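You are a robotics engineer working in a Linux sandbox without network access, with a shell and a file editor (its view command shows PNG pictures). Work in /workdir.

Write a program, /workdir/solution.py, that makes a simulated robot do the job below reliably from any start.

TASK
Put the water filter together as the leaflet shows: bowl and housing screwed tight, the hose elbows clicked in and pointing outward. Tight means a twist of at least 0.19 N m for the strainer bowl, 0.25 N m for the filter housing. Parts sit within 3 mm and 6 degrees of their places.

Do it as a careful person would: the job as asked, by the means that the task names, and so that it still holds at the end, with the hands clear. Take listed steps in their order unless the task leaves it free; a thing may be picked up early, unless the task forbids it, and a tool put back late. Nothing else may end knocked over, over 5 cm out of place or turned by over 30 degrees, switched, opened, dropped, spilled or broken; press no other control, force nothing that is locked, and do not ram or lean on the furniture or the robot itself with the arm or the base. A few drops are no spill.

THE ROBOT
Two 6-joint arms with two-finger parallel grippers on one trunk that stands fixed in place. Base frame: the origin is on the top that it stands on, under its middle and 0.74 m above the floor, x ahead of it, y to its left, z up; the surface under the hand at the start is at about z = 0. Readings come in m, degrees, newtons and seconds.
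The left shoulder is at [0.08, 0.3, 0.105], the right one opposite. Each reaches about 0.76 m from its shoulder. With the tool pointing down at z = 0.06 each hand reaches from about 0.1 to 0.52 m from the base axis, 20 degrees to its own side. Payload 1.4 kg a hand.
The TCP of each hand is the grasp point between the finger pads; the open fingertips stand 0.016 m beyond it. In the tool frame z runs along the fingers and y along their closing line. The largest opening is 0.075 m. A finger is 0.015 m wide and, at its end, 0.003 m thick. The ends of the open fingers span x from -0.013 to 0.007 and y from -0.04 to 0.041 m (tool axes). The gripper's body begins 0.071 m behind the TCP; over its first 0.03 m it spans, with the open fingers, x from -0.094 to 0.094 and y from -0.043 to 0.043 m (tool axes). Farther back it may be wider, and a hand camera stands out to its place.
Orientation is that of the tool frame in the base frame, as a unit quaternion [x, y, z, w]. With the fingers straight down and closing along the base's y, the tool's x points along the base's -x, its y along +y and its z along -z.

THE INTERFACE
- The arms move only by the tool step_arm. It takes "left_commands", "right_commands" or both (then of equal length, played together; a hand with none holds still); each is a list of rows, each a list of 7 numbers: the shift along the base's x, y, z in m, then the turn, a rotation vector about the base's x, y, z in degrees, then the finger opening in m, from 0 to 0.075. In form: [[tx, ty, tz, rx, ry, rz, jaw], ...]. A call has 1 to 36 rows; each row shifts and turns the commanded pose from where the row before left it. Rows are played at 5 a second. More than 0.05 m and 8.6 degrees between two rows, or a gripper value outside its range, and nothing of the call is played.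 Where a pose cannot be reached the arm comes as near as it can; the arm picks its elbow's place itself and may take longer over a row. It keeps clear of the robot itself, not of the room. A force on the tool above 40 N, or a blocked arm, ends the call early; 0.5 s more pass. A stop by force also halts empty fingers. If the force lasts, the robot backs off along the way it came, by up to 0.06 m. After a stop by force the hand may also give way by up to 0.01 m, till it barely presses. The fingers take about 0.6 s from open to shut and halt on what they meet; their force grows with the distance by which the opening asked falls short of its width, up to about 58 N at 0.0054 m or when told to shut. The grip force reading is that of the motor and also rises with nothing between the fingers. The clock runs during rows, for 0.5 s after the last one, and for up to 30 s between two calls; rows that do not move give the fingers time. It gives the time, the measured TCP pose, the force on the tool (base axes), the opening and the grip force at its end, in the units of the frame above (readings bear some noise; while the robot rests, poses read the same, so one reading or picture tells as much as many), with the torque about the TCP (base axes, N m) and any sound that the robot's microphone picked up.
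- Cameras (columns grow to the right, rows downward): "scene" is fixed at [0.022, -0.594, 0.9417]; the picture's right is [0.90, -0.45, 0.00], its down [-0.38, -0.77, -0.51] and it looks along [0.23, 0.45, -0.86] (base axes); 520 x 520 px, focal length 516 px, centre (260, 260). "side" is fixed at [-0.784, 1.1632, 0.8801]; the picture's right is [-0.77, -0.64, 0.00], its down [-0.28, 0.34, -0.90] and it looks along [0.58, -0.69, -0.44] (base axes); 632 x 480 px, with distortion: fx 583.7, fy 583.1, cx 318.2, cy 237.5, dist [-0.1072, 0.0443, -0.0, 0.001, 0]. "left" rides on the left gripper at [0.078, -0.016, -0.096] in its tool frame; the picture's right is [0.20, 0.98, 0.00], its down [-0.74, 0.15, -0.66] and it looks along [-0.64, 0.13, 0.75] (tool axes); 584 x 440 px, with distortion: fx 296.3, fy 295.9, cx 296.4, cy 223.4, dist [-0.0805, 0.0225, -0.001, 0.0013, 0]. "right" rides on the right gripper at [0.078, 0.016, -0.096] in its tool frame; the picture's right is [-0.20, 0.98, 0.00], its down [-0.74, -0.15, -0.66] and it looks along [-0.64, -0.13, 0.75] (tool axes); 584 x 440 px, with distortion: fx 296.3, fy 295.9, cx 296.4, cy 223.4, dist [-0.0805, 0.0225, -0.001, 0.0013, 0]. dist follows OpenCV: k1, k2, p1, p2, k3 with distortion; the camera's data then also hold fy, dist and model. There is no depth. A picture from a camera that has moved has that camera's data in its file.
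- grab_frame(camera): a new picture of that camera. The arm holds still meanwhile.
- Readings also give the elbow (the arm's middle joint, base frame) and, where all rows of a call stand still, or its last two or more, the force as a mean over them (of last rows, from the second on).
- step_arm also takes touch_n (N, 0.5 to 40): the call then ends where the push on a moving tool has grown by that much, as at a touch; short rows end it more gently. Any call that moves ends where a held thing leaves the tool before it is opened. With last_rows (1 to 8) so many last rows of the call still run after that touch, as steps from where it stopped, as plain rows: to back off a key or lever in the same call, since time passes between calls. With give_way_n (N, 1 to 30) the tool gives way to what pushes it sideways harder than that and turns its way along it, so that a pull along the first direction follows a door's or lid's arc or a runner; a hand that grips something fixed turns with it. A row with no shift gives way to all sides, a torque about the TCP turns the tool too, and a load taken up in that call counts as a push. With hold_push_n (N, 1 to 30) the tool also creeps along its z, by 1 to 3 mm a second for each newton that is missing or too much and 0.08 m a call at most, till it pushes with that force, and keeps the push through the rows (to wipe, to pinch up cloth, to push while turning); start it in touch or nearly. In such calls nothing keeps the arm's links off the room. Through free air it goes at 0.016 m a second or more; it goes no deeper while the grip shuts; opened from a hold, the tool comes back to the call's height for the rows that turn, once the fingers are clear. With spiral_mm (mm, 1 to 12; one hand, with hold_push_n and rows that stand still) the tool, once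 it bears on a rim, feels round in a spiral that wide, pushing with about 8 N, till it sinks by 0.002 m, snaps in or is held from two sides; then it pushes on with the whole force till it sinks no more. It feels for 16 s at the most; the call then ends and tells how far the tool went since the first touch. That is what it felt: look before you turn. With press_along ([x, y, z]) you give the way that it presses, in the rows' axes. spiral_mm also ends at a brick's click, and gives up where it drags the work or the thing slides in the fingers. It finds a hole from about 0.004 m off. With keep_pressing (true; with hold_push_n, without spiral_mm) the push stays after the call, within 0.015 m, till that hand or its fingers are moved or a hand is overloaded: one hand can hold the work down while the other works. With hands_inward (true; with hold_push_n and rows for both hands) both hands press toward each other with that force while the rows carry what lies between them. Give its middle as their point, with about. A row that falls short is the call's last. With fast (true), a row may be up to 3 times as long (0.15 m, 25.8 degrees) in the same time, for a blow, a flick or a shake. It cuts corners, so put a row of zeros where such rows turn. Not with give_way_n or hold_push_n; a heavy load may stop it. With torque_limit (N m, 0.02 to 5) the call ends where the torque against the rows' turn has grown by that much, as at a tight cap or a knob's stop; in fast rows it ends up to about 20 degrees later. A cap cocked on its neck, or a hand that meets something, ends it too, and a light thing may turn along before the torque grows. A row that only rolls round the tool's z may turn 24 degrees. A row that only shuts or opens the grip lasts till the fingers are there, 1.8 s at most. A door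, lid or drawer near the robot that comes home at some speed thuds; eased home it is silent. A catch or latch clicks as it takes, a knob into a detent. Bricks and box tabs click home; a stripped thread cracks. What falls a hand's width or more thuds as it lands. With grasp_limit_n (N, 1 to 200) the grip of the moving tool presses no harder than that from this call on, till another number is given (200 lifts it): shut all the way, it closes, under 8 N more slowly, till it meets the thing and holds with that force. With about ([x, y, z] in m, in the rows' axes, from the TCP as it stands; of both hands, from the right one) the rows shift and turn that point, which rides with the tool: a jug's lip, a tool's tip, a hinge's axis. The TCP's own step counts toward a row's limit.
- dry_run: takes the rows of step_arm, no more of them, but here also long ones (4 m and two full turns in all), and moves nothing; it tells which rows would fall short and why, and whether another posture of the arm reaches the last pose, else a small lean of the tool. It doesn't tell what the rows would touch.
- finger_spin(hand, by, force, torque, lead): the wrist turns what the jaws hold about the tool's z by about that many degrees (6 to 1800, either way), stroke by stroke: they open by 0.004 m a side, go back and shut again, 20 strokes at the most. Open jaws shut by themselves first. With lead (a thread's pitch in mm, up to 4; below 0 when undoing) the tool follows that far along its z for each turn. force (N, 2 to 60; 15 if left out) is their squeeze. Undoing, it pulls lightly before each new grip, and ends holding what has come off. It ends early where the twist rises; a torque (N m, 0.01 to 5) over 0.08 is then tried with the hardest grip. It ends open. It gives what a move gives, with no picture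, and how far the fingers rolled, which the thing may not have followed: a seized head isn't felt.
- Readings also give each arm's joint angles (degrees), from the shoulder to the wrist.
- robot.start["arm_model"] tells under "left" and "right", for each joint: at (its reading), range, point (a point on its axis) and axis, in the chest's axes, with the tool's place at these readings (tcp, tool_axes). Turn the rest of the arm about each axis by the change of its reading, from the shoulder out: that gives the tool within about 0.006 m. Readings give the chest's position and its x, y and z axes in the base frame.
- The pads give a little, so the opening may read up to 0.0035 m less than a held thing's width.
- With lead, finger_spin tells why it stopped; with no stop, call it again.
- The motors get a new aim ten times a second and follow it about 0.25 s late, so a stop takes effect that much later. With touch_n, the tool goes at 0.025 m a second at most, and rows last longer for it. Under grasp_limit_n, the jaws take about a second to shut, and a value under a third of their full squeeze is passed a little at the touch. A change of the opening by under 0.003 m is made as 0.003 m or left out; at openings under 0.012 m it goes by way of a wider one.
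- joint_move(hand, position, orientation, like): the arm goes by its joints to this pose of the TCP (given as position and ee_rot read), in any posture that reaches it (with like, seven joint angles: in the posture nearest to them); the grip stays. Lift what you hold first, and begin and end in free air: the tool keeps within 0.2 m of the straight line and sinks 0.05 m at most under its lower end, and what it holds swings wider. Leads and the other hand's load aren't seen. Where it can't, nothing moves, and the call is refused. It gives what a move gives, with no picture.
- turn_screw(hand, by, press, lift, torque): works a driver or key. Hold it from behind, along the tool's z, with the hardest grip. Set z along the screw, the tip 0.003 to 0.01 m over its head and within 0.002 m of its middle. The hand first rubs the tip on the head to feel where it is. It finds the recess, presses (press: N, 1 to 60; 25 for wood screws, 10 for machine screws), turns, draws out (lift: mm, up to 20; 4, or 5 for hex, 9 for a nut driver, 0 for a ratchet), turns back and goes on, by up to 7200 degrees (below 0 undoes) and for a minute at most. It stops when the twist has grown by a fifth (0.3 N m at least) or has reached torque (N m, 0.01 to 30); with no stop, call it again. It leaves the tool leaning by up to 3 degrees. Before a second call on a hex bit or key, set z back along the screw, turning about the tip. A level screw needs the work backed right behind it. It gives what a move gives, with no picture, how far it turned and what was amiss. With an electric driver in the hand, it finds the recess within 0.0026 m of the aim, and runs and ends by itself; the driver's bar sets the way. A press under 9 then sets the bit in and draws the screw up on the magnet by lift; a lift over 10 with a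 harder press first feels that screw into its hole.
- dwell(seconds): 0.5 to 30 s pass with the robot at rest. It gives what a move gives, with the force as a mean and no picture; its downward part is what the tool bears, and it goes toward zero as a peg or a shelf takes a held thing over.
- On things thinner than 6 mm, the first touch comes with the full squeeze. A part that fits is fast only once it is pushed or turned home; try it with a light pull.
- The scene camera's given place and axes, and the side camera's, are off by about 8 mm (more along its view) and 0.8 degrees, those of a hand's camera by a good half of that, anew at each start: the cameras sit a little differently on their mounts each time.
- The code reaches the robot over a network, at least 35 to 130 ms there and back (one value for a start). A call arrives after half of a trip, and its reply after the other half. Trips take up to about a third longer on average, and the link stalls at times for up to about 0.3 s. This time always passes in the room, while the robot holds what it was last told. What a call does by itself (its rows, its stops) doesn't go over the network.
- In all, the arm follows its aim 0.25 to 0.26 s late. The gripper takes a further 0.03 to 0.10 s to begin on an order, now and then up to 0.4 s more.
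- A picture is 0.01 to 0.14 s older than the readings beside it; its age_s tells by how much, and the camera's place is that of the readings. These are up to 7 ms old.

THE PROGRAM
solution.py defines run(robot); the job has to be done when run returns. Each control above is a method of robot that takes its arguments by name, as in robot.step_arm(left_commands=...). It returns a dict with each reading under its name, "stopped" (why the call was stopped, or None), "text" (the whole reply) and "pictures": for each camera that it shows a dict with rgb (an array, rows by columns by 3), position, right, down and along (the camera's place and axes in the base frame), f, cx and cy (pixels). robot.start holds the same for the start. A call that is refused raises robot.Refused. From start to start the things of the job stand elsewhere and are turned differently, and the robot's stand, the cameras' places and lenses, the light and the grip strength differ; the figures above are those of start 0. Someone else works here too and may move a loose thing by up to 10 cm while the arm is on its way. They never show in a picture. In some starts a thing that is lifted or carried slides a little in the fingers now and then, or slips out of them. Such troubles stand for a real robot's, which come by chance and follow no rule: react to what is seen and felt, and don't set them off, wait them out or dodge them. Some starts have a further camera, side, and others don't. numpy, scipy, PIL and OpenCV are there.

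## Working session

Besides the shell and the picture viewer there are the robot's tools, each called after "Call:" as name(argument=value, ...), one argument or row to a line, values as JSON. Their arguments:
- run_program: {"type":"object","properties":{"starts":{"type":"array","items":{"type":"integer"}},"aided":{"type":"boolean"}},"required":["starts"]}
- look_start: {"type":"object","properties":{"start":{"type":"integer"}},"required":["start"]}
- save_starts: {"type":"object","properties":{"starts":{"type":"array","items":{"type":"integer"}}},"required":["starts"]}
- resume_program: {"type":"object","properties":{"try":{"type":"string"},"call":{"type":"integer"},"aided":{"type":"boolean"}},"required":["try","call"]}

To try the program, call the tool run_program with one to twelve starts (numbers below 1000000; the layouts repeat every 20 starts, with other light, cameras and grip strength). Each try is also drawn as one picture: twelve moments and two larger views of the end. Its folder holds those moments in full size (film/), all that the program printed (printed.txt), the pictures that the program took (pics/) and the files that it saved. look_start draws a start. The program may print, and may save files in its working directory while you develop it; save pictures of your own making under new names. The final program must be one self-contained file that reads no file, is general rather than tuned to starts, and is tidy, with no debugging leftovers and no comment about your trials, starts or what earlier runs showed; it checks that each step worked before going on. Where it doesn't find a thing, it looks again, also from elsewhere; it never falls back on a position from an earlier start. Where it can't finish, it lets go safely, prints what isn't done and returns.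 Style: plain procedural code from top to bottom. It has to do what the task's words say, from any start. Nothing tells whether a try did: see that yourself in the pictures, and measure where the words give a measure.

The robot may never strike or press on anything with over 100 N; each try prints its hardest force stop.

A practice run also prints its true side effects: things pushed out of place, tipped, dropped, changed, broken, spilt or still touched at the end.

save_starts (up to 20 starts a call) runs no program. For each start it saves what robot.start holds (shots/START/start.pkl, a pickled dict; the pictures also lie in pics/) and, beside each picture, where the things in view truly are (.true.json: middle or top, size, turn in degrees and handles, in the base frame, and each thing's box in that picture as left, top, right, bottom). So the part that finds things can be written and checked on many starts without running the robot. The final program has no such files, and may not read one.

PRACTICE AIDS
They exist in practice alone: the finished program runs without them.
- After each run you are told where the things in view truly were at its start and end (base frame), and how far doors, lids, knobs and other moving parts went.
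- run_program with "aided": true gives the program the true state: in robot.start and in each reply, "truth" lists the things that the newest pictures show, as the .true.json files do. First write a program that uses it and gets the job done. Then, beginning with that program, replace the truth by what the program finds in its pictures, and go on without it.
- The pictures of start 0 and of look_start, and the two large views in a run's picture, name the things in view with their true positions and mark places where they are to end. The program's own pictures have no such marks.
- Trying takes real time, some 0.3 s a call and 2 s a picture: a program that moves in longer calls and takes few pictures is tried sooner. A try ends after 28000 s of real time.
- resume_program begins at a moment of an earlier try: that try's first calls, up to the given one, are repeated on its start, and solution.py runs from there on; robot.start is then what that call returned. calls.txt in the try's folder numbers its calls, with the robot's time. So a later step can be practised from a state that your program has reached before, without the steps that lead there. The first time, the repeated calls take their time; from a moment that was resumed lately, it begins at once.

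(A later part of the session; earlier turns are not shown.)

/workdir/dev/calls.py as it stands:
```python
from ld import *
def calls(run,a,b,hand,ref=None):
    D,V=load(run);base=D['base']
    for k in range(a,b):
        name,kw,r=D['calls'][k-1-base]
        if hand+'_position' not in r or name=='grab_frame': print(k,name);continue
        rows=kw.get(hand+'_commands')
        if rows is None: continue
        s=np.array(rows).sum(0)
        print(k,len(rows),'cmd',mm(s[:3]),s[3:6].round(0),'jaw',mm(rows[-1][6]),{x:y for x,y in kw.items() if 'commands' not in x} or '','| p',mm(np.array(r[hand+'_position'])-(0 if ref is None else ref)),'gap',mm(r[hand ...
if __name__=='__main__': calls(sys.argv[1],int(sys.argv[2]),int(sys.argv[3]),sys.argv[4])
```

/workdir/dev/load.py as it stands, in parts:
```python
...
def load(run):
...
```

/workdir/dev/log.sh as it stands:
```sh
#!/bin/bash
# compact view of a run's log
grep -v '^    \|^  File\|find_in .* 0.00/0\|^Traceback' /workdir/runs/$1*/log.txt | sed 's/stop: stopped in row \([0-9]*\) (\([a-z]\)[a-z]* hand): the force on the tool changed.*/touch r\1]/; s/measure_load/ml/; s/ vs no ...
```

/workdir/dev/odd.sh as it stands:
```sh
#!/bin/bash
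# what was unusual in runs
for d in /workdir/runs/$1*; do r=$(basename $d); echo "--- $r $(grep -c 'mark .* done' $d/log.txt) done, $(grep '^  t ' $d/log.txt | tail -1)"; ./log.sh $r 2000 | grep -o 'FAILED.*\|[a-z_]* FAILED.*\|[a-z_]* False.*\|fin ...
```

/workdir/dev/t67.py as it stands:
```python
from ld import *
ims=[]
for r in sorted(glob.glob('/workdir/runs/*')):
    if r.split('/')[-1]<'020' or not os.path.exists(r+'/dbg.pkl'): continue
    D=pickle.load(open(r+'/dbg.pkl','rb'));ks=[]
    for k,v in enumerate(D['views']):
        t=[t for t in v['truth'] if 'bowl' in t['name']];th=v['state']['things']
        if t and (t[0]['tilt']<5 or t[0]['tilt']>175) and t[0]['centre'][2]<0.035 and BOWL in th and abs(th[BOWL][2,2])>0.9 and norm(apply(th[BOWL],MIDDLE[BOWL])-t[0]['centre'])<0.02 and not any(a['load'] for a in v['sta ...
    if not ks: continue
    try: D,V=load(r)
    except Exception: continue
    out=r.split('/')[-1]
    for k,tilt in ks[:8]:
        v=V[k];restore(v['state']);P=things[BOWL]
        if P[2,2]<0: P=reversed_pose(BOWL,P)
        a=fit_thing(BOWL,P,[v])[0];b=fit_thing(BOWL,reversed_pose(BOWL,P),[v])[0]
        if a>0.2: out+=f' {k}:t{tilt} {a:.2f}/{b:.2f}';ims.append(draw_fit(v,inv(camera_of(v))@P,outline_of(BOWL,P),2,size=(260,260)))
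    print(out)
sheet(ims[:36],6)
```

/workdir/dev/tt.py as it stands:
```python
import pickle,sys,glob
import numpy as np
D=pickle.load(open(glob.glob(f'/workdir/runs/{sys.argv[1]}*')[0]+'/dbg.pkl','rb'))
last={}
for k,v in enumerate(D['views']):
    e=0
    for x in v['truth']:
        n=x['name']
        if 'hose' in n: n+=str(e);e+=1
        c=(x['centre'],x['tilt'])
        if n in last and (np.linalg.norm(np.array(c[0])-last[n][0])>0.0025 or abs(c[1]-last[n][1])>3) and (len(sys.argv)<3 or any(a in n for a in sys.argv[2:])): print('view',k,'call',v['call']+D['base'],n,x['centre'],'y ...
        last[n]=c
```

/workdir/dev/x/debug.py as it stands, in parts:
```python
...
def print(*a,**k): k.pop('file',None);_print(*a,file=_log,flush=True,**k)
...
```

```bash
cd /workdir/dev && cp final_046.py /workdir/solution.py; ./odd.sh 047; ./log.sh 047_start43 200 | sed -n '/housing done/,/green elbow done/p'; grep -h 'find_on_head .* elbow' /workdir/runs/04[27]*/log.txt -A1 | grep -B1 'mark' | grep find_on | sed 's/.*\] \[//' | awk '{printf "%s ",$NF}'
```

```text
--- 047_start117 7 done,   t 2001.0 cpu 147
sink ['spiral_mm'][-0.3 -2.3 -0.7]|

--- 047_start43 7 done,   t 2028.9 cpu 133
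find_in bowl 0.62/3|go FAILED after 0|set_aside done|sink ['spiral_mm'][-0. 0.9 0.6]|

--- 047_start45 7 done,   t 1896.3 cpu 136
find_in gauze 0.80/3|pick FAILED|find_in bowl 0.68/2|

--- 047_start47 7 done,   t 1775.0 cpu 138
go FAILED after 0|

--- 047_start49 7 done,   t 2076.1 cpu 174
find_in bowl 0.62/3|sink ['spiral_mm'][0.7 5.5 5.7]|

--- 047_start51 7 done,   t 1914.8 cpu 139
find_in bowl 0.68/3|the held thing left the tool; the commanded pose is now th ]|go FAILED after 1|set_aside done|search_for seal ring [ 287.1 -144.8 55.7]| None |(row 25: the arm would meet the other arm; short by 0.018 m and 4.0 de|go FAILED after 1|

--- 047_start52 7 done,   t 1877.5 cpu 108
touch_top left at [0.9 0.3 9.6]|

--- 047_start58 7 done,   t 2500.2 cpu 215
move_out orange elbow 27 calls|the held thing left the tool; the commanded pose is now the ]|go FAILED after 1|search_for bowl [252. 254.5 29. ]|set_aside done|find_in bowl 0.60/2|find_in bowl 0.61/2|find_in bowl 0.55/2|ml False [87, 88] [-1.4 0. -2.1] [ 0. 0.1 -0. ]|ml False [87, 88, 89] [-1.4 0. -2.1] [ 0. 0.1 -0. ]|ml False [87, 88, 89, 90] [-1.4 0. -2.1] [ 0. 0.1 -0. ]|line_up FAILED|bring_down False at [-0.3 0.2 28.5]|ml False [91, 92] [-1.4 0. -2.1] [ 0. 0.1 -0. ]|ml False [91, 92, 93] [-1.4 0. -2.1] [ 0. 0.1 -0. ]|ml False [91, 92, 93, 94] [-1.4 0. -2.1] [ 0. 0.1 -0. ]|line_up FAILED|bring_down False at [ 0.1 0.4 29.8]|ml False [95, 96] [-1.4 0. -2.1] [ 0. 0.1 -0. ]|go FAILED after 0|

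== mark housing done call 618 view 99
 t 1469.5 cpu 86
 plan_for green elbow left merit 0.44 lean -90 w47 RELAY to [0.46 0.37 0.01] z[-0. -1. 0.]
 close_on True gap 46.2 force 21.4
 [ 641 touch r10]
 plan_for green elbow left merit 0.67 lean 50 w48
 close_on True gap 47.2 force 22.3
 ml True [105, 106] [ 0.2 -0.2 -0.8] [-0.5 -0. 0.4]
 sink [][ 1.5 -0.8 11.1]
 bring_down True at [ 1.5 -0.8 11.1]
== mark green elbow on call 690 view 107
 find_on_head green elbow [-0.1 0.1 0.8] [ 0.1 -0.3 115.6]
 plan_twist left 115.6..0.0 w48 lean -0.0
 close_on True gap 47.2 force 44.2
 push True 5
 find_on_head green elbow [ 0.1 -0. -0.2] [-0.3 -0.2 -3.8]
 plan_twist left -3.8..0.0 w20 lean -0.0
 close_on True gap 19.6 force 45.3
 push True 1
 find_on_head green elbow [-0.1 0.1 -0.3] [-0.4 0.7 -3.5]
 plan_twist left -3.5..0.0 w20 lean -0.0
 close_on True gap 19.6 force 43.0
 push True 1
 find_on_head green elbow [-0.1 0.1 -0.7] [-0. 0.8 -3.3]
== mark green elbow done call 772 view 115
0.5] -0.4] -0.7] 0.6] 1.2] -0.4] ] 0.3] -1.7] -0.6] 1.4] -0.1] -0.6] 0.3] -0.3] ] 0.9] -0.6] -3.3] 0.1] -0.6] 0.5] 0.2] 0.7] -0.1] -0.2] 1.9] 0.5] 1.8] ] -0.2] 0.1] 
```

View /tmp/a.png

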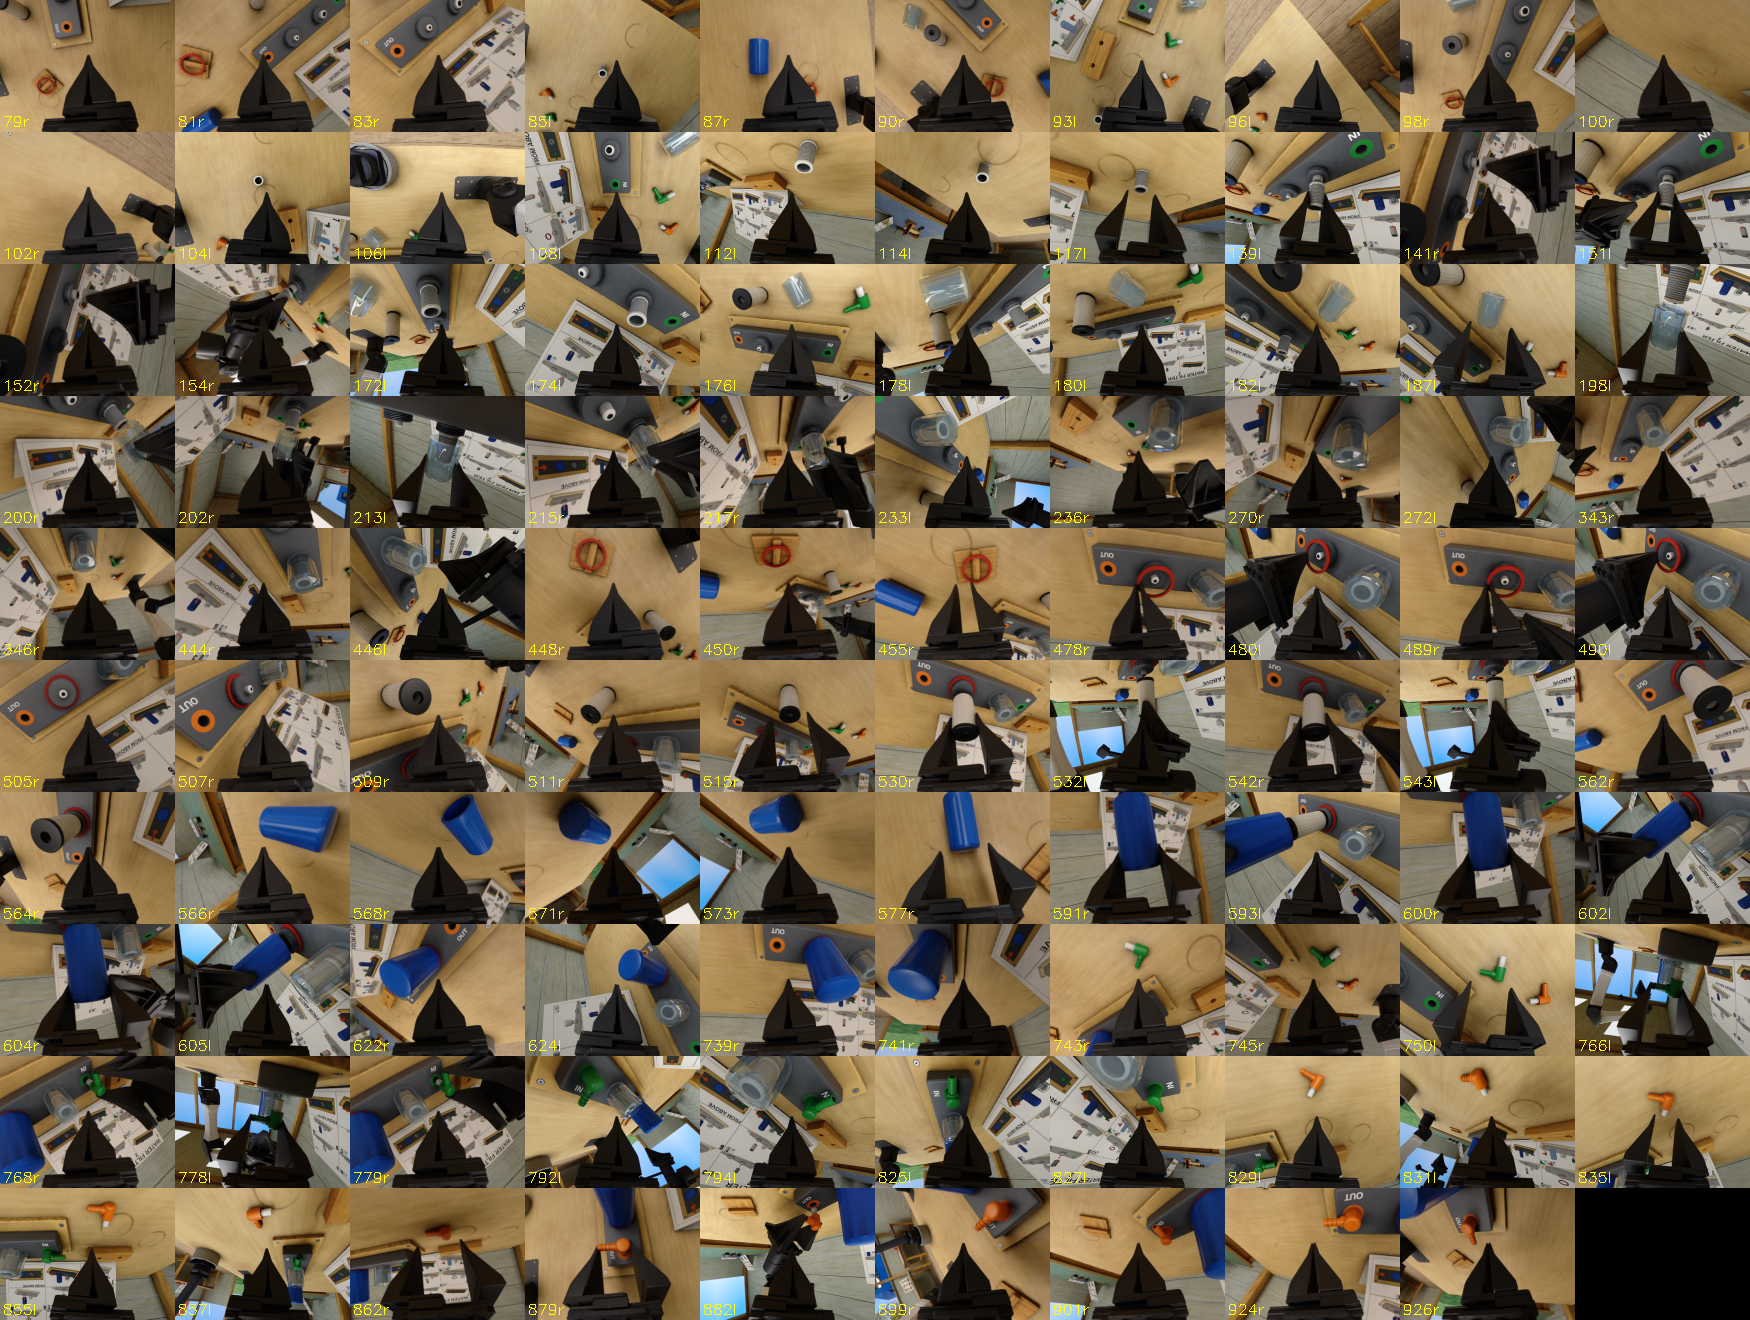

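```bash
cd /workdir/dev && ./log.sh 047_start58 220 | sed -n '/gauze done/,/cartridge done/p'; echo; ./log.sh 047_start51 330 | sed -n '/bowl done/,$p' | grep -v '^ ml True\|^ t \|close_on True'; echo;  ./log.sh 047_start43 200 | grep -B3 -A4 'go FAILED'; sed -n '236,270p' /workdir/runs/046_start117/calls.txt | awk '{printf "%s:%.1f ",$1,$2-p;p=$2}'; cat > /workdir/solution.py <<'E'
def run(robot):
    print("\n".join(l for l in robot.start["text"].split("\n") if "chest" not in l and "elbow" not in l))
E
```

```text
== mark gauze done call 176 view 51
 t 482.0 cpu 68
 find_open_end [(51, 0.0), (52, -0.0), (53, -0.0), (54, 0.0), (55, -0.2), (56, 1.7), (57, 1.4)]
 plan_for bowl left merit 0.69 lean -68 w48
 close_on True gap 47.3 force 31.0
 [ 204 stop: stopped in row 9 (left hand): the held thing left the tool; the commanded pose is now the ]
 go FAILED after 1
 search_for bowl [252. 254.5 29. ]
 set_aside done
== mark bowl aside call 214 view 61
 find_in bowl 0.60/2
 find_on_head gauze [-1.1 -0.3 0. ] [-0.6 0.3 -0. ]
 find_in bowl 0.61/2
 find_in bowl 0.55/2
 plan_for bowl left merit 0.90 lean -12 w48
 close_on True gap 46.7 force 31.4
 ml True [74, 75, 76] [-0.2 0.4 1.2] [0.2 0.5 0. ]
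 ml True [77, 78, 79] [-0.4 -0. 1.1] [-0.1 0.4 0. ]
 sink [][ 0. -0. 7.7]
 bring_down True at [ 0. -0. 7.7]
== mark bowl on call 284 view 80
 find_on_head bowl [-0.5 0.1 7.5] [0.7 1.9 0. ]
 plan_strokes left 26 lean 8.0
 150:0.04 150:0.00 150:0.03 150:0.06 150:-0.00 150:0.03 150:-0.01 12:-0.08 24:0.29 24:0.35 24:0.31 24:0.36 24:0.34 24:0.40 24:0.53 find_on_head bowl [-0.5 -0.6 0.2] [-0.4 1.7 -0. ]
== mark bowl done call 392 view 84
 t 1026.4 cpu 95
 plan_for seal ring left merit 0.89 lean -15 w5
 close_on True gap 0.0 force 10.9
 ml False [87, 88] [-1.4 0. -2.1] [ 0. 0.1 -0. ]
 ml False [87, 88, 89] [-1.4 0. -2.1] [ 0. 0.1 -0. ]
 ml False [87, 88, 89, 90] [-1.4 0. -2.1] [ 0. 0.1 -0. ]
 line_up FAILED
 bring_down False at [-0.3 0.2 28.5]
 ml False [91, 92] [-1.4 0. -2.1] [ 0. 0.1 -0. ]
 ml False [91, 92, 93] [-1.4 0. -2.1] [ 0. 0.1 -0. ]
 ml False [91, 92, 93, 94] [-1.4 0. -2.1] [ 0. 0.1 -0. ]
 line_up FAILED
 bring_down False at [ 0.1 0.4 29.8]
 ml False [95, 96] [-1.4 0. -2.1] [ 0. 0.1 -0. ]
 go FAILED after 0
 ml False [95, 96, 97] [-1.4 0. -2.1] [ 0. 0.1 -0. ]
 ml False [95, 96, 97, 98] [-1.4 0. -2.1] [ 0. 0.1 -0. ]
 line_up FAILED
 bring_down False at [ 0.3 -0.2 28.8]
 [ 473 touch r13]
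 set_aside done
== mark seal ring aside call 475 view 99
 search_for seal ring [ 166.7 -125.3 10. ]
 plan_for seal ring right merit 0.90 lean -15 w5
 close_on True gap 5.3 force 9.5
 ml True [118, 119] [-0.9 -0.2 2.1] [-0.8 -0.6 -0. ]
 ml True [120, 121] [-0.8 0.2 2.1] [-0.6 -0.7 -0. ]
 bring_down True at [-1.2 -1.1 21.7]
== mark seal ring on call 557 view 122
 find_on_head seal ring [-0. -0.1 8.4] [ 10.8 -13.6 0. ]
 touch_top right at [0.5 0.1 4.4]
 find_on_head seal ring [ 0.2 0.2 -0.8] [ 0.2 -0.1 0. ]
== mark seal ring done call 582 view 126
 t 1451.4 cpu 162
 plan_for cartridge left merit 0.86 lean -24 w38
 close_on True gap 35.9 force 15.0
 ml True [129, 130] [0.7 0. 2.5] [ 0.1 -0.5 0. ]
 ml True [131, 132] [0.6 0.3 2.5] [ 0.2 -0.8 0. ]
 sink [][ 0.9 0.4 -0.1]
 bring_down True at [ 0.9 0.4 -0.1]
== mark cartridge on call 642 view 133
 find_on_head cartridge [-0.2 -0. -0.8] [-0.6 0.3 -0. ]
== mark cartridge done call 648 view 135

== mark bowl done call 297 view 67
 plan_for seal ring right merit 0.94 lean -0 w5
 [ 310 stop: stopped in row 15 (right hand): the held thing left the tool; the commanded pose is now th ]
 go FAILED after 1
 [ 313 touch r12]
 set_aside done
== mark seal ring aside call 315 view 70
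 search_for seal ring [ 287.1 -144.8 55.7]
 plan_for seal ring right merit 0.19 lean -0 w5
 bring_down True at [ 0.1 0.2 17.1]
== mark seal ring on call 379 view 83
 find_on_head seal ring [-0.4 0.1 -0.7] [-0.5 -0.7 0. ]
== mark seal ring done call 384 view 85
 plan_for cartridge right merit 0.90 lean -12 w38
 sink [][-0.2 0.2 0. ]
 bring_down True at [-0.2 0.2 0. ]
== mark cartridge on call 438 view 92
 find_on_head cartridge [-1.3 0.1 -0.6] [0.2 0.6 0. ]
== mark cartridge done call 444 view 94
 find_open_end [(94, 0.0), (95, 0.0), (96, 3.0), (97, 3.0)]
 plan_for housing right merit 0.74 lean -48 w57
 sink [][-0. 0.3 6.9]
 bring_down True at [-0. 0.3 6.9]
== mark housing on call 496 view 103
 find_on_head housing [ 0.6 -0.2 6.9] [ 0.3 -1. 0. ]
 plan_strokes right 22 lean 16.0
 0:-0.12 24:0.02 126:-0.06 126:0.05 126:0.04 12:-0.13 24:0.07 126:-0.01 126:0.04 126:0.01 126:0.04 126:0.07 18:-0.06 24:0.28 24:0.24 24:0.38 24:0.41 24:0.44 24:0.41 24:0.65 find_on_head housing [-0.5 -0.7 -0. ] [ 0.1 -0.1 -0. ]
== mark housing done call 613 view 107
 plan_for green elbow left merit 0.70 lean 50 w48
 [ 639 stop: None ['right hand out of reach, approached as far as the arm can: row 25 (row 25: the arm would meet the other arm; short by 0.018 m and 4.0 degrees)'] ]
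 go FAILED after 1
 sink [][-0.1 -0.2 12.5]
 bring_down True at [-0.1 -0.2 12.5]
== mark green elbow on call 660 view 114
 find_on_head green elbow [-0.1 0.1 1.1] [-0.1 -0.5 72.3]
 plan_twist left 72.3..0.0 w20 lean -20.0
 push True 5
 find_on_head green elbow [-0.3 -0. -0.1] [-0.1 0.3 1.9]
== mark green elbow done call 696 view 118
 plan_for orange elbow right merit 0.47 lean 75 w20 RELAY to [0.45 0.01 0.01] z[-0.9 0.5 0. ]
 [ 722 touch r6]
 plan_for orange elbow right merit 0.66 lean 50 w48
 sink [][-0.5 -0.3 11.3]
 bring_down True at [-0.5 -0.3 11.3]
== mark orange elbow on call 782 view 128
 find_on_head orange elbow [-0.1 0.2 0.8] [ 0.3 0. -96.1]
 plan_twist right -96.1..0.0 w48 lean 12.0
 push True 5
 find_on_head orange elbow [-0.4 -0.1 0.1] [-0.1 0.9 0.5]
== mark orange elbow done call 812 view 132

 plan_for orange elbow left merit 0.62 lean -58 w48
 settle 3.9mm 0 calls
 close_on True gap 47.6 force 22.3
 go FAILED after 0
 [ 788 touch r9]
 set_aside done
== mark orange elbow aside call 792 view 118
 plan_for orange elbow left merit 0.49 lean -58 w48
236:629.1 237:18.7 238:1.8 239:3.2 240:2.8 241:1.0 242:1.0 243:0.9 244:1.0 245:1.0 246:1.0 247:1.0 248:1.0 249:2.4 250:1.4 251:1.6 252:1.4 253:1.0 254:2.6 255:1.9 256:2.0 257:2.0 258:1.0 259:1.0 260:1.0 261:1.0 262:1.0 263:2.5 264:6.2 265:1.6 266:6.2 267:2.0 268:4.7 269:2.3 270:0.1 
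```

Call:
resume_program(
  try="046_start117",
  call=266,
)

```text
start 117: the program ran to its end; ended at 701 s after 0 calls; force stops 0; side effects: none; picture: runs/048_start117/film.png
truly, at the start (base frame, m): gauze strainer middle [0.352, 0.362, 0.02], turned -178.0 degrees; seal ring middle [0.244, -0.38, 0.02], turned 123.0 degrees; filter cartridge middle [0.23, -0.157, 0.04], turned 15.0 degrees; strainer bowl middle [0.218, -0.061, 0.024], turned 34.0 degrees; filter housing middle [0.384, -0.511, 0.029], turned 82.0 degrees; hose elbow middle [0.23, 0.06, 0.008], turned 125.0 degrees; hose elbow middle [0.194, 0.175, 0.008], turned -129.0 degrees; elbow block middle [0.425, 0.19, 0.013], turned -90.0 degrees; seal rest middle [0.244, -0.38, 0.009], turned -57.0 degrees; filter leaflet middle [0.579, 0.025, 0.133], turned -92.0 degrees
truly, at the end (base frame, m): gauze strainer middle [0.35, -0.052, 0.074], turned 115.0 degrees; seal ring middle [0.244, -0.38, 0.02], turned 123.0 degrees; filter cartridge middle [0.23, -0.157, 0.04], turned 15.0 degrees; strainer bowl middle [0.35, -0.052, 0.077], turned -19.0 degrees; filter housing middle [0.384, -0.511, 0.029], turned 82.0 degrees; hose elbow middle [0.23, 0.06, 0.008], turned 125.0 degrees; hose elbow middle [0.194, 0.175, 0.008], turned -129.0 degrees; filter leaflet middle [0.579, 0.025, 0.133], turned -92.0 degrees; elbow block middle [0.425, 0.19, 0.013], turned -90.0 degrees; seal rest middle [0.244, -0.38, 0.009], turned -57.0 degrees
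time: 701.3
left_position: [0.304, -0.0887, 0.1247]
left_ee_rot: [0.794, 0.271, 0.381, 0.389]
left_force: [-0.4, 1.2, -0.3]
left_mean force: [-0.13, 1.49, -0.11]
left_ft_torque: [0.02, 0.02, -0.03]
left_finger_gap: 0.0
left_grasp_force: 31.0
left_joint angles: [76.7, 16.0, 0.0, 121.9, -13.2, 134.3, -89.7]
right_position: [0.3453, -0.0462, 0.0978]
right_ee_rot: [0.826, -0.556, -0.068, -0.068]
right_force: [0.6, 0.3, 0.6]
right_mean force: [0.79, 0.86, -0.08]
right_ft_torque: [0.0, 0.0, -0.02]
right_finger_gap: 0.064
right_grasp_force: 0.1
right_joint angles: [43.7, 22.3, 0.0, 83.0, 68.7, 80.7, -68.0]
right joints allow a turn about the tool's z of: [190.0, -40.0]
```

```bash
cd /workdir/dev && python3 tt.py 047_start58 ring rest bowl; python3 calls.py 047_start58 396 412 left | cut -c1-200; python3 calls.py 047_start43 722 742 left | cut -c1-200; sed -i "s/<'020'/<'047'/; s/ks\[:8\]/ks[:12]/; s/sheet(ims\[:36\],6)/ims+=[cv2.resize(V[k]['rgb'][40:300,160:420],(260,260)) for k in (84,85,86,87)];sheet(ims[:36],5,scale=1.3)/" t67.py; python3 t67.py
```

```text
view 59 call 211 strainer bowl [0.259, 0.251, 0.029] yaw 107.0 tilt 0
view 74 call 252 strainer bowl [0.35, 0.098, 0.132] yaw 77.0 tilt 0
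view 77 call 267 strainer bowl [0.351, 0.098, 0.092] yaw 77.0 tilt 0
view 80 call 288 strainer bowl [0.35, 0.098, 0.079] yaw 78.0 tilt 0
view 82 call 390 strainer bowl [0.35, 0.098, 0.071] yaw 78.0 tilt 0
view 87 call 423 seal ring [0.173, -0.128, 0.012] yaw 154.0 tilt 22
view 118 call 536 seal ring [0.349, 0.003, 0.074] yaw 172.0 tilt 2
view 122 call 560 seal ring [0.35, 0.005, 0.053] yaw 172.0 tilt 17
view 124 call 580 seal ring [0.35, 0.005, 0.044] yaw 171.0 tilt 0
396 grab_frame
397 4 cmd [0. 0. 0.] [0. 0. 0.] jaw 21.0 {'grasp_limit_n': 30} | p [ 188.9 -105.2  104.1] gap 21.1 g 0.1 F [0.13, -0.03, 0.4] T [0.02, 0.02, 0.01]  
398 8 cmd [ -7.5 -42.2 -16.3] [10.  9. -3.] jaw 21.0  | p [ 182.9 -147.1   86.4] gap 21.1 g 0.1 F [-0.3, 1.65, -0.65] T [0.01, -0.01, 0.02]  
399 2 cmd [-2.  -0.3 -2.2] [ 0.  0. -0.] jaw 21.0  | p [ 180.6 -146.6   84.3] gap 21.1 g 0.1 F [0.4, 3.3, -1.2] T [-0.03, -0.02, 0.0]  
400 grab_frame
401 8 cmd [ 10.3  -5.6 -43.8] [-0.  0. -0.] jaw 21.0 {'touch_n': 10} | p [ 189.1 -153.7   42.2] gap 21.1 g 0.0 F [-0.3, -0.24, 0.51] T [-0.01, 0.01, 0.0]  
402 2 cmd [ 3.5  1.9 -1.7] [-0. -0.  0.] jaw 21.0  | p [ 191.5 -151.7   37.1] gap 21.1 g 0.0 F [-0.1, -0.7, 0.3] T [0.03, 0.0, 0.0]  
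403 2 cmd [ 1.2 -0.1  3.4] [-0. -0.  0.] jaw 21.0  | p [ 193.6 -151.7   37.9] gap 21.1 g 0.2 F [-1.4, 1.7, -0.9] T [-0.01, -0.01, 0.03]  
404 2 cmd [-0.6 -0.1  1.8] [0. 0. 0.] jaw 21.0  | p [ 192.9 -150.3   38.2] gap 21.1 g 0.1 F [0.0, 0.8, -0.1] T [-0.01, -0.02, -0.03]  
405 2 cmd [-0.6 -1.6  2.3] [-0. -0.  0.] jaw 21.0  | p [ 193.  -151.8   42.3] gap 21.1 g 0.1 F [0.0, 0.4, -0.9] T [0.02, -0.01, -0.03]  
406 2 cmd [-0.6 -0.1 -1.3] [0. 0. 0.] jaw 21.0  | p [ 192.4 -151.9   41.4] gap 21.1 g 0.0 F [0.4, -1.6, 0.0] T [0.0, -0.04, -0.02]  
407 2 cmd [-0.6 -0.2 -0.6] [0. 0. 0.] jaw 21.0  | p [ 192.8 -151.4   39.9] gap 21.1 g 0.0 F [0.4, -1.0, -0.2] T [0.02, -0.05, 0.0]  
408 2 cmd [-0.5 -0.4  0.4] [-0. -0.  0.] jaw 21.0  | p [ 192.1 -151.9   42.3] gap 21.1 g 0.1 F [-0.7, 0.5, -0.1] T [-0.03, -0.04, -0.01]  
409 2 cmd [-0.3 -0.1 -1.2] [ 0. -0. -0.] jaw 21.0  | p [ 192.  -152.2   42.6] gap 21.1 g 0.1 F [0.8, 0.4, -0.2] T [-0.04, -0.01, -0.01]  
410 4 cmd [0. 0. 0.] [0. 0. 0.] jaw 0.0 {'grasp_limit_n': 8} | p [ 192.7 -153.2   42.7] gap 0.0 g 10.6 F [0.08, 0.37, -0.11] T [-0.03, -0.01, -0.01]  
411 3 cmd [0. 0. 0.] [0. 0. 0.] jaw 0.0  | p [ 192.7 -153.2   42.7] gap 0.0 g 10.9 F [0.03, -0.18, 0.39] T [0.02, 0.02, 0.01]  
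722 grab_frame
723 4 cmd [0. 0. 0.] [0. 0. 0.] jaw 36.2 {'grasp_limit_n': 30} | p [398.6 404.2  90.6] gap 36.0 g 0.1 F [-0.46, -0.18, -0.05] T [0.01, 0.01, 0.02]  
724 13 cmd [-43.9 -77.4  22.2] [ 12. -14. -35.] jaw 36.2  | p [355.3 327.3 111.7] gap 36.0 g 0.0 F [0.65, 0.11, 0.23] T [0.01, 0.04, 0.0]  
725 2 cmd [-0.9 -0.4  0.1] [ 0. -0. -0.] jaw 36.2  | p [355.1 327.3 112.3] gap 36.0 g 0.0 F [0.3, -0.8, -1.1] T [0.01, 0.02, 0.01]  
726 8 cmd [ -1.7  -0.4 -45.4] [ 0. -0.  0.] jaw 36.2 {'touch_n': 10} | p [352.9 326.8  67.6] gap 36.0 g 0.0 F [-0.27, 0.17, 0.48] T [0.02, 0.01, 0.03]  
727 4 cmd [0. 0. 0.] [0. 0. 0.] jaw 0.0 {'grasp_limit_n': 50} | p [353.5 326.5  66.6] gap 19.6 g 45.0 F [0.0, 0.42, 0.59] T [-0.06, -0.04, -0.07]  
728 3 cmd [0. 0. 0.] [0. 0. 0.] jaw 0.0  | p [353.5 326.5  66.6] gap 19.6 g 45.3 F [-0.22, 0.39, 0.6] T [-0.04, 0.0, -0.01]  
729 4 cmd [1.1 0.9 0.1] [-0.  0.  4.] jaw 0.0  | p [353.9 327.5  66.8] gap 19.6 g 44.6 F [0.48, 1.03, 1.38] T [-0.05, -0.07, -0.24]  
730 2 cmd [-0.4 -0.   0.1] [-0.  0.  2.] jaw 0.0  | p [353.8 327.7  66.8] gap 19.6 g 44.7 F [0.1, 1.1, 1.1] T [0.02, 0.04, -0.25]  
731 2 cmd [-0.4 -0.2  0.1] [-0.  0.  0.] jaw 0.0  | p [353.7 328.2  66.6] gap 19.6 g 44.6 F [0.4, 0.8, 1.2] T [0.0, 0.05, -0.24]  
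732 2 cmd [-0.3 -0.2  0.3] [-0.  0.  0.] jaw 0.0  | p [353.7 327.9  66.6] gap 19.6 g 44.6 F [-0.2, 0.9, 0.5] T [-0.01, 0.14, -0.27]  
733 2 cmd [-0.3 -0.2  0.3] [-0.  0. -0.] jaw 0.0  | p [353.4 327.9  66.5] gap 19.6 g 44.4 F [-1.0, 1.0, -0.4] T [0.01, 0.06, -0.22]  
734 3 cmd [0. 0. 0.] [0. 0. 0.] jaw 0.0  | p [353.5 327.9  66.5] gap 19.6 g 43.9 F [0.16, 1.03, -0.24] T [-0.01, 0.12, -0.24]  
735 4 cmd [0. 0. 0.] [0. 0. 0.] jaw 19.2  | p [353.5 327.9  66.5] gap 19.6 g 44.6 F [0.13, 0.87, -0.02] T [-0.04, 0.11, -0.21]  
736 4 cmd [0. 0. 0.] [0. 0. 0.] jaw 22.3  | p [352.9 327.2  66. ] gap 22.4 g 0.0 F [-0.02, -0.16, 0.0] T [0.03, -0.02, -0.03]  
737 4 cmd [0. 0. 0.] [0. 0. 0.] jaw 36.2  | p [352.2 327.6  66.4] gap 36.4 g 0.1 F [-0.26, -0.21, -0.09] T [0.01, -0.02, 0.0]  
738 7 cmd [ 0.7  0.  45. ] [-0.  0. -0.] jaw 36.2  | p [351.6 327.8 110.2] gap 36.4 g 0.1 F [-0.14, -0.04, -0.54] T [-0.01, 0.0, -0.02]  
739 4 cmd [0. 0. 0.] [0. 0. 0.] jaw 0.0 {'grasp_limit_n': 30} | p [352.2 327.1 112.4] gap 0.0 g 0.2 F [0.11, -0.07, 0.11] T [-0.02, 0.0, -0.01]  
740 15 cmd [-19.9  42.8 -17.6] [ 31.  13. -42.] jaw 0.0  | p [332.3 369.9  96.3] gap 0.0 g 0.3 F [-0.94, 0.6, -0.26] T [-0.02, -0.01, -0.01]  
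741 grab_frame
047_start58 61:t0 0.73/0.42 62:t0 0.39/0.64 63:t0 0.76/0.65 64:t0 0.58/0.42 65:t0 0.35/0.38 67:t0 0.66/0.59 68:t0 0.49/0.66 69:t0 0.61/0.46 70:t0 0.37/0.50 71:t0 0.68/0.44 72:t0 0.43/0.59
```

Call:
resume_program(
  try="046_start117",
  call=344,
)

```text
start 117: the program ran to its end; ended at 849 s after 0 calls; force stops 1, the hardest at 52 N; side effects: none; picture: runs/049_start117/film.png
truly, at the start (base frame, m): gauze strainer middle [0.352, 0.362, 0.02], turned -178.0 degrees; seal ring middle [0.244, -0.38, 0.02], turned 123.0 degrees; filter cartridge middle [0.23, -0.157, 0.04], turned 15.0 degrees; strainer bowl middle [0.218, -0.061, 0.024], turned 34.0 degrees; filter housing middle [0.384, -0.511, 0.029], turned 82.0 degrees; hose elbow middle [0.23, 0.06, 0.008], turned 125.0 degrees; hose elbow middle [0.194, 0.175, 0.008], turned -129.0 degrees; elbow block middle [0.425, 0.19, 0.013], turned -90.0 degrees; seal rest middle [0.244, -0.38, 0.009], turned -57.0 degrees; filter leaflet middle [0.579, 0.025, 0.133], turned -92.0 degrees
truly, at the end (base frame, m): gauze strainer middle [0.35, -0.052, 0.074], turned 115.0 degrees; seal ring middle [0.244, -0.38, 0.02], turned 123.0 degrees; filter cartridge middle [0.23, -0.157, 0.04], turned 15.0 degrees; strainer bowl middle [0.35, -0.052, 0.078], turned 117.0 degrees; filter housing middle [0.384, -0.511, 0.029], turned 82.0 degrees; hose elbow middle [0.23, 0.06, 0.008], turned 125.0 degrees; hose elbow middle [0.194, 0.175, 0.008], turned -129.0 degrees; filter leaflet middle [0.579, 0.025, 0.133], turned -92.0 degrees; seal rest middle [0.244, -0.38, 0.009], turned -57.0 degrees; elbow block middle [0.425, 0.19, 0.013], turned -90.0 degrees
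time: 849.4
left_position: [0.2605, -0.1109, 0.109]
left_ee_rot: [0.839, 0.416, 0.258, 0.239]
left_force: [-0.2, 0.5, -0.4]
left_ft_torque: [0.01, 0.02, 0.0]
left_finger_gap: 0.0
left_grasp_force: 0.0
left_joint angles: [80.1, 28.8, 0.0, 85.0, 45.0, 126.2, -54.2]
right_position: [0.3481, -0.0639, 0.1736]
right_ee_rot: [0.712, -0.642, -0.221, -0.176]
right_force: [0.0, -0.3, -0.1]
right_ft_torque: [0.0, -0.02, 0.0]
right_finger_gap: 0.0
right_grasp_force: 0.1
right_joint angles: [31.5, 14.6, 0.0, 78.1, 73.7, 59.7, -60.7]
right joints allow a turn about the tool's z of: [190.0, -50.0]
hardest press of base, trunk or arm so far: 33 N
stops so far: 1, the hardest at 52 N
```

View /tmp/a.png

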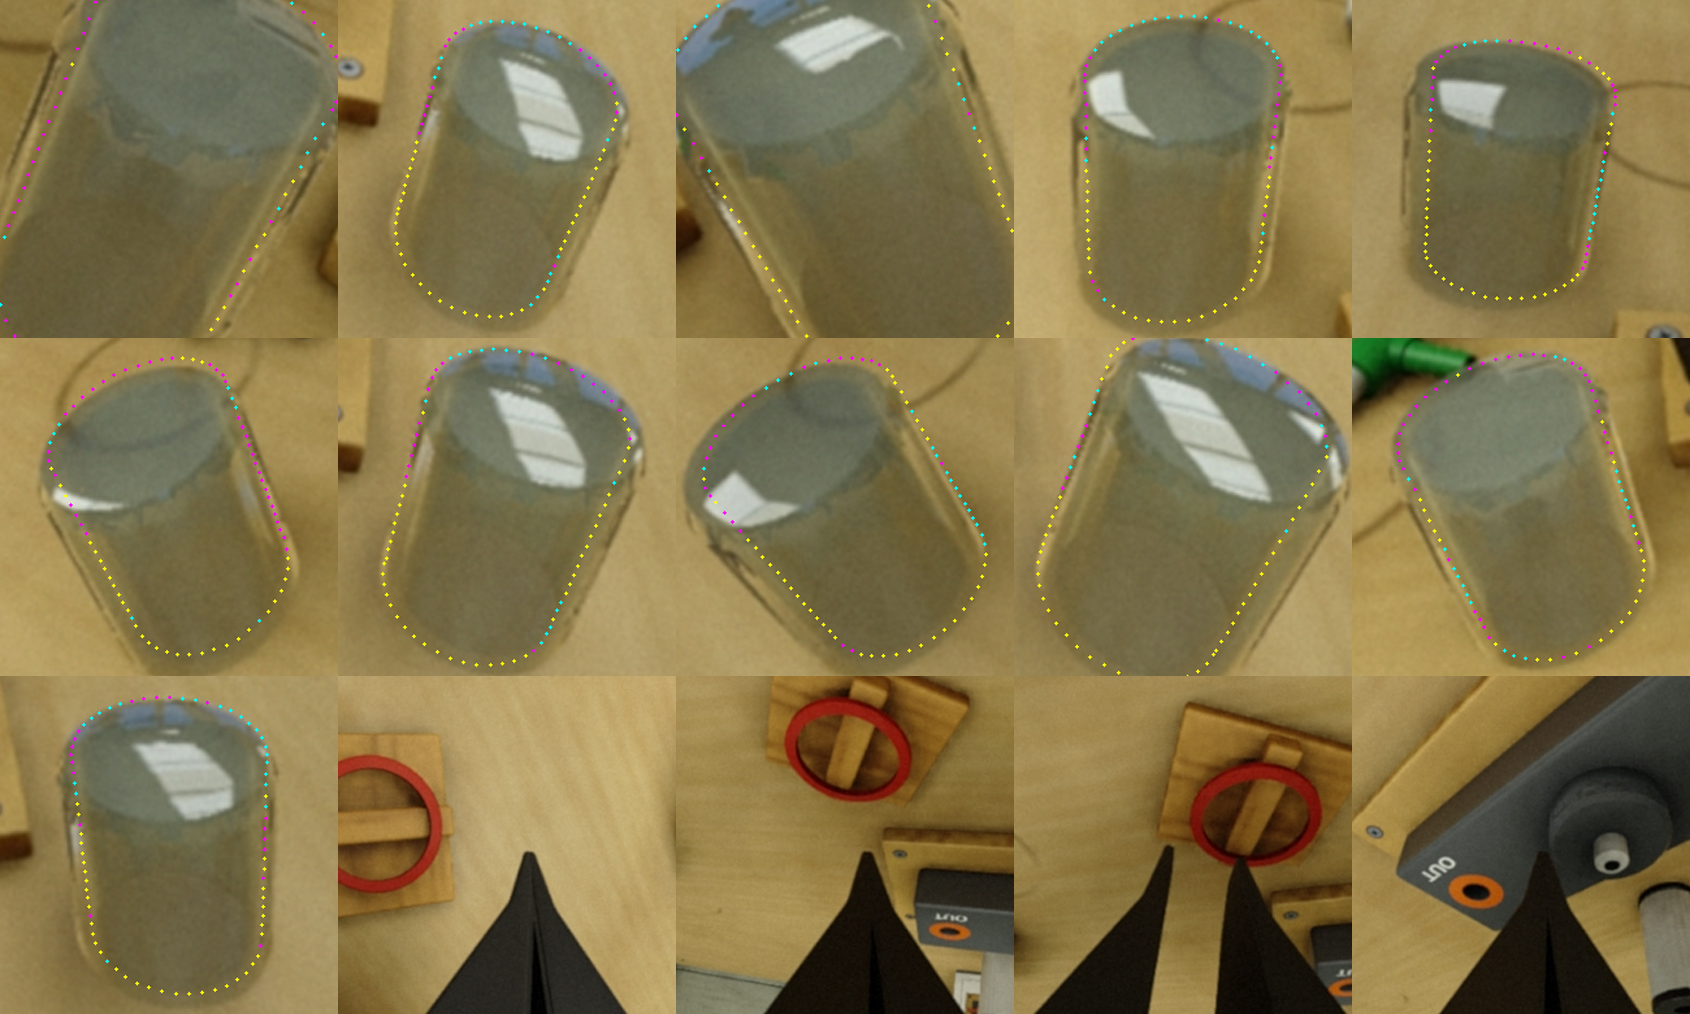

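```bash
cd /workdir/dev && cp final_046.py /workdir/solution.py; cat > press.py <<'E'
import pickle,glob,sys,re
for r in sorted(glob.glob('/workdir/runs/*/dbg.pkl')):
    n=r.split('/')[-2]
    if n<sys.argv[1]: continue
    D=pickle.load(open(r,'rb'));last='';out=[]
    for k,c in enumerate(D['calls']):
        m=re.search(r'hardest press.*: (\d+)',c[2].get('text',''))
        if m and m.group(1)!=last: last=m.group(1);out.append((k+1+D['base'],last))
    print(n,out,end='; ')
E
python3 press.py 038
```

```text
038_start16 []; 038_start23 []; 038_start24 []; 038_start35 []; 038_start38 []; 038_start54 []; 039_start16 []; 040_start35 []; 041_start35 []; 042_start21 []; 042_start22 []; 042_start25 []; 042_start27 []; 042_start28 []; 042_start30 []; 042_start36 []; 042_start40 []; 043_start26 []; 043_start29 []; 043_start31 []; 043_start32 []; 044_start32 []; 045_start31 []; 047_start117 []; 047_start43 []; 047_start45 []; 047_start47 []; 047_start49 []; 047_start51 []; 047_start52 []; 047_start58 []; 
```

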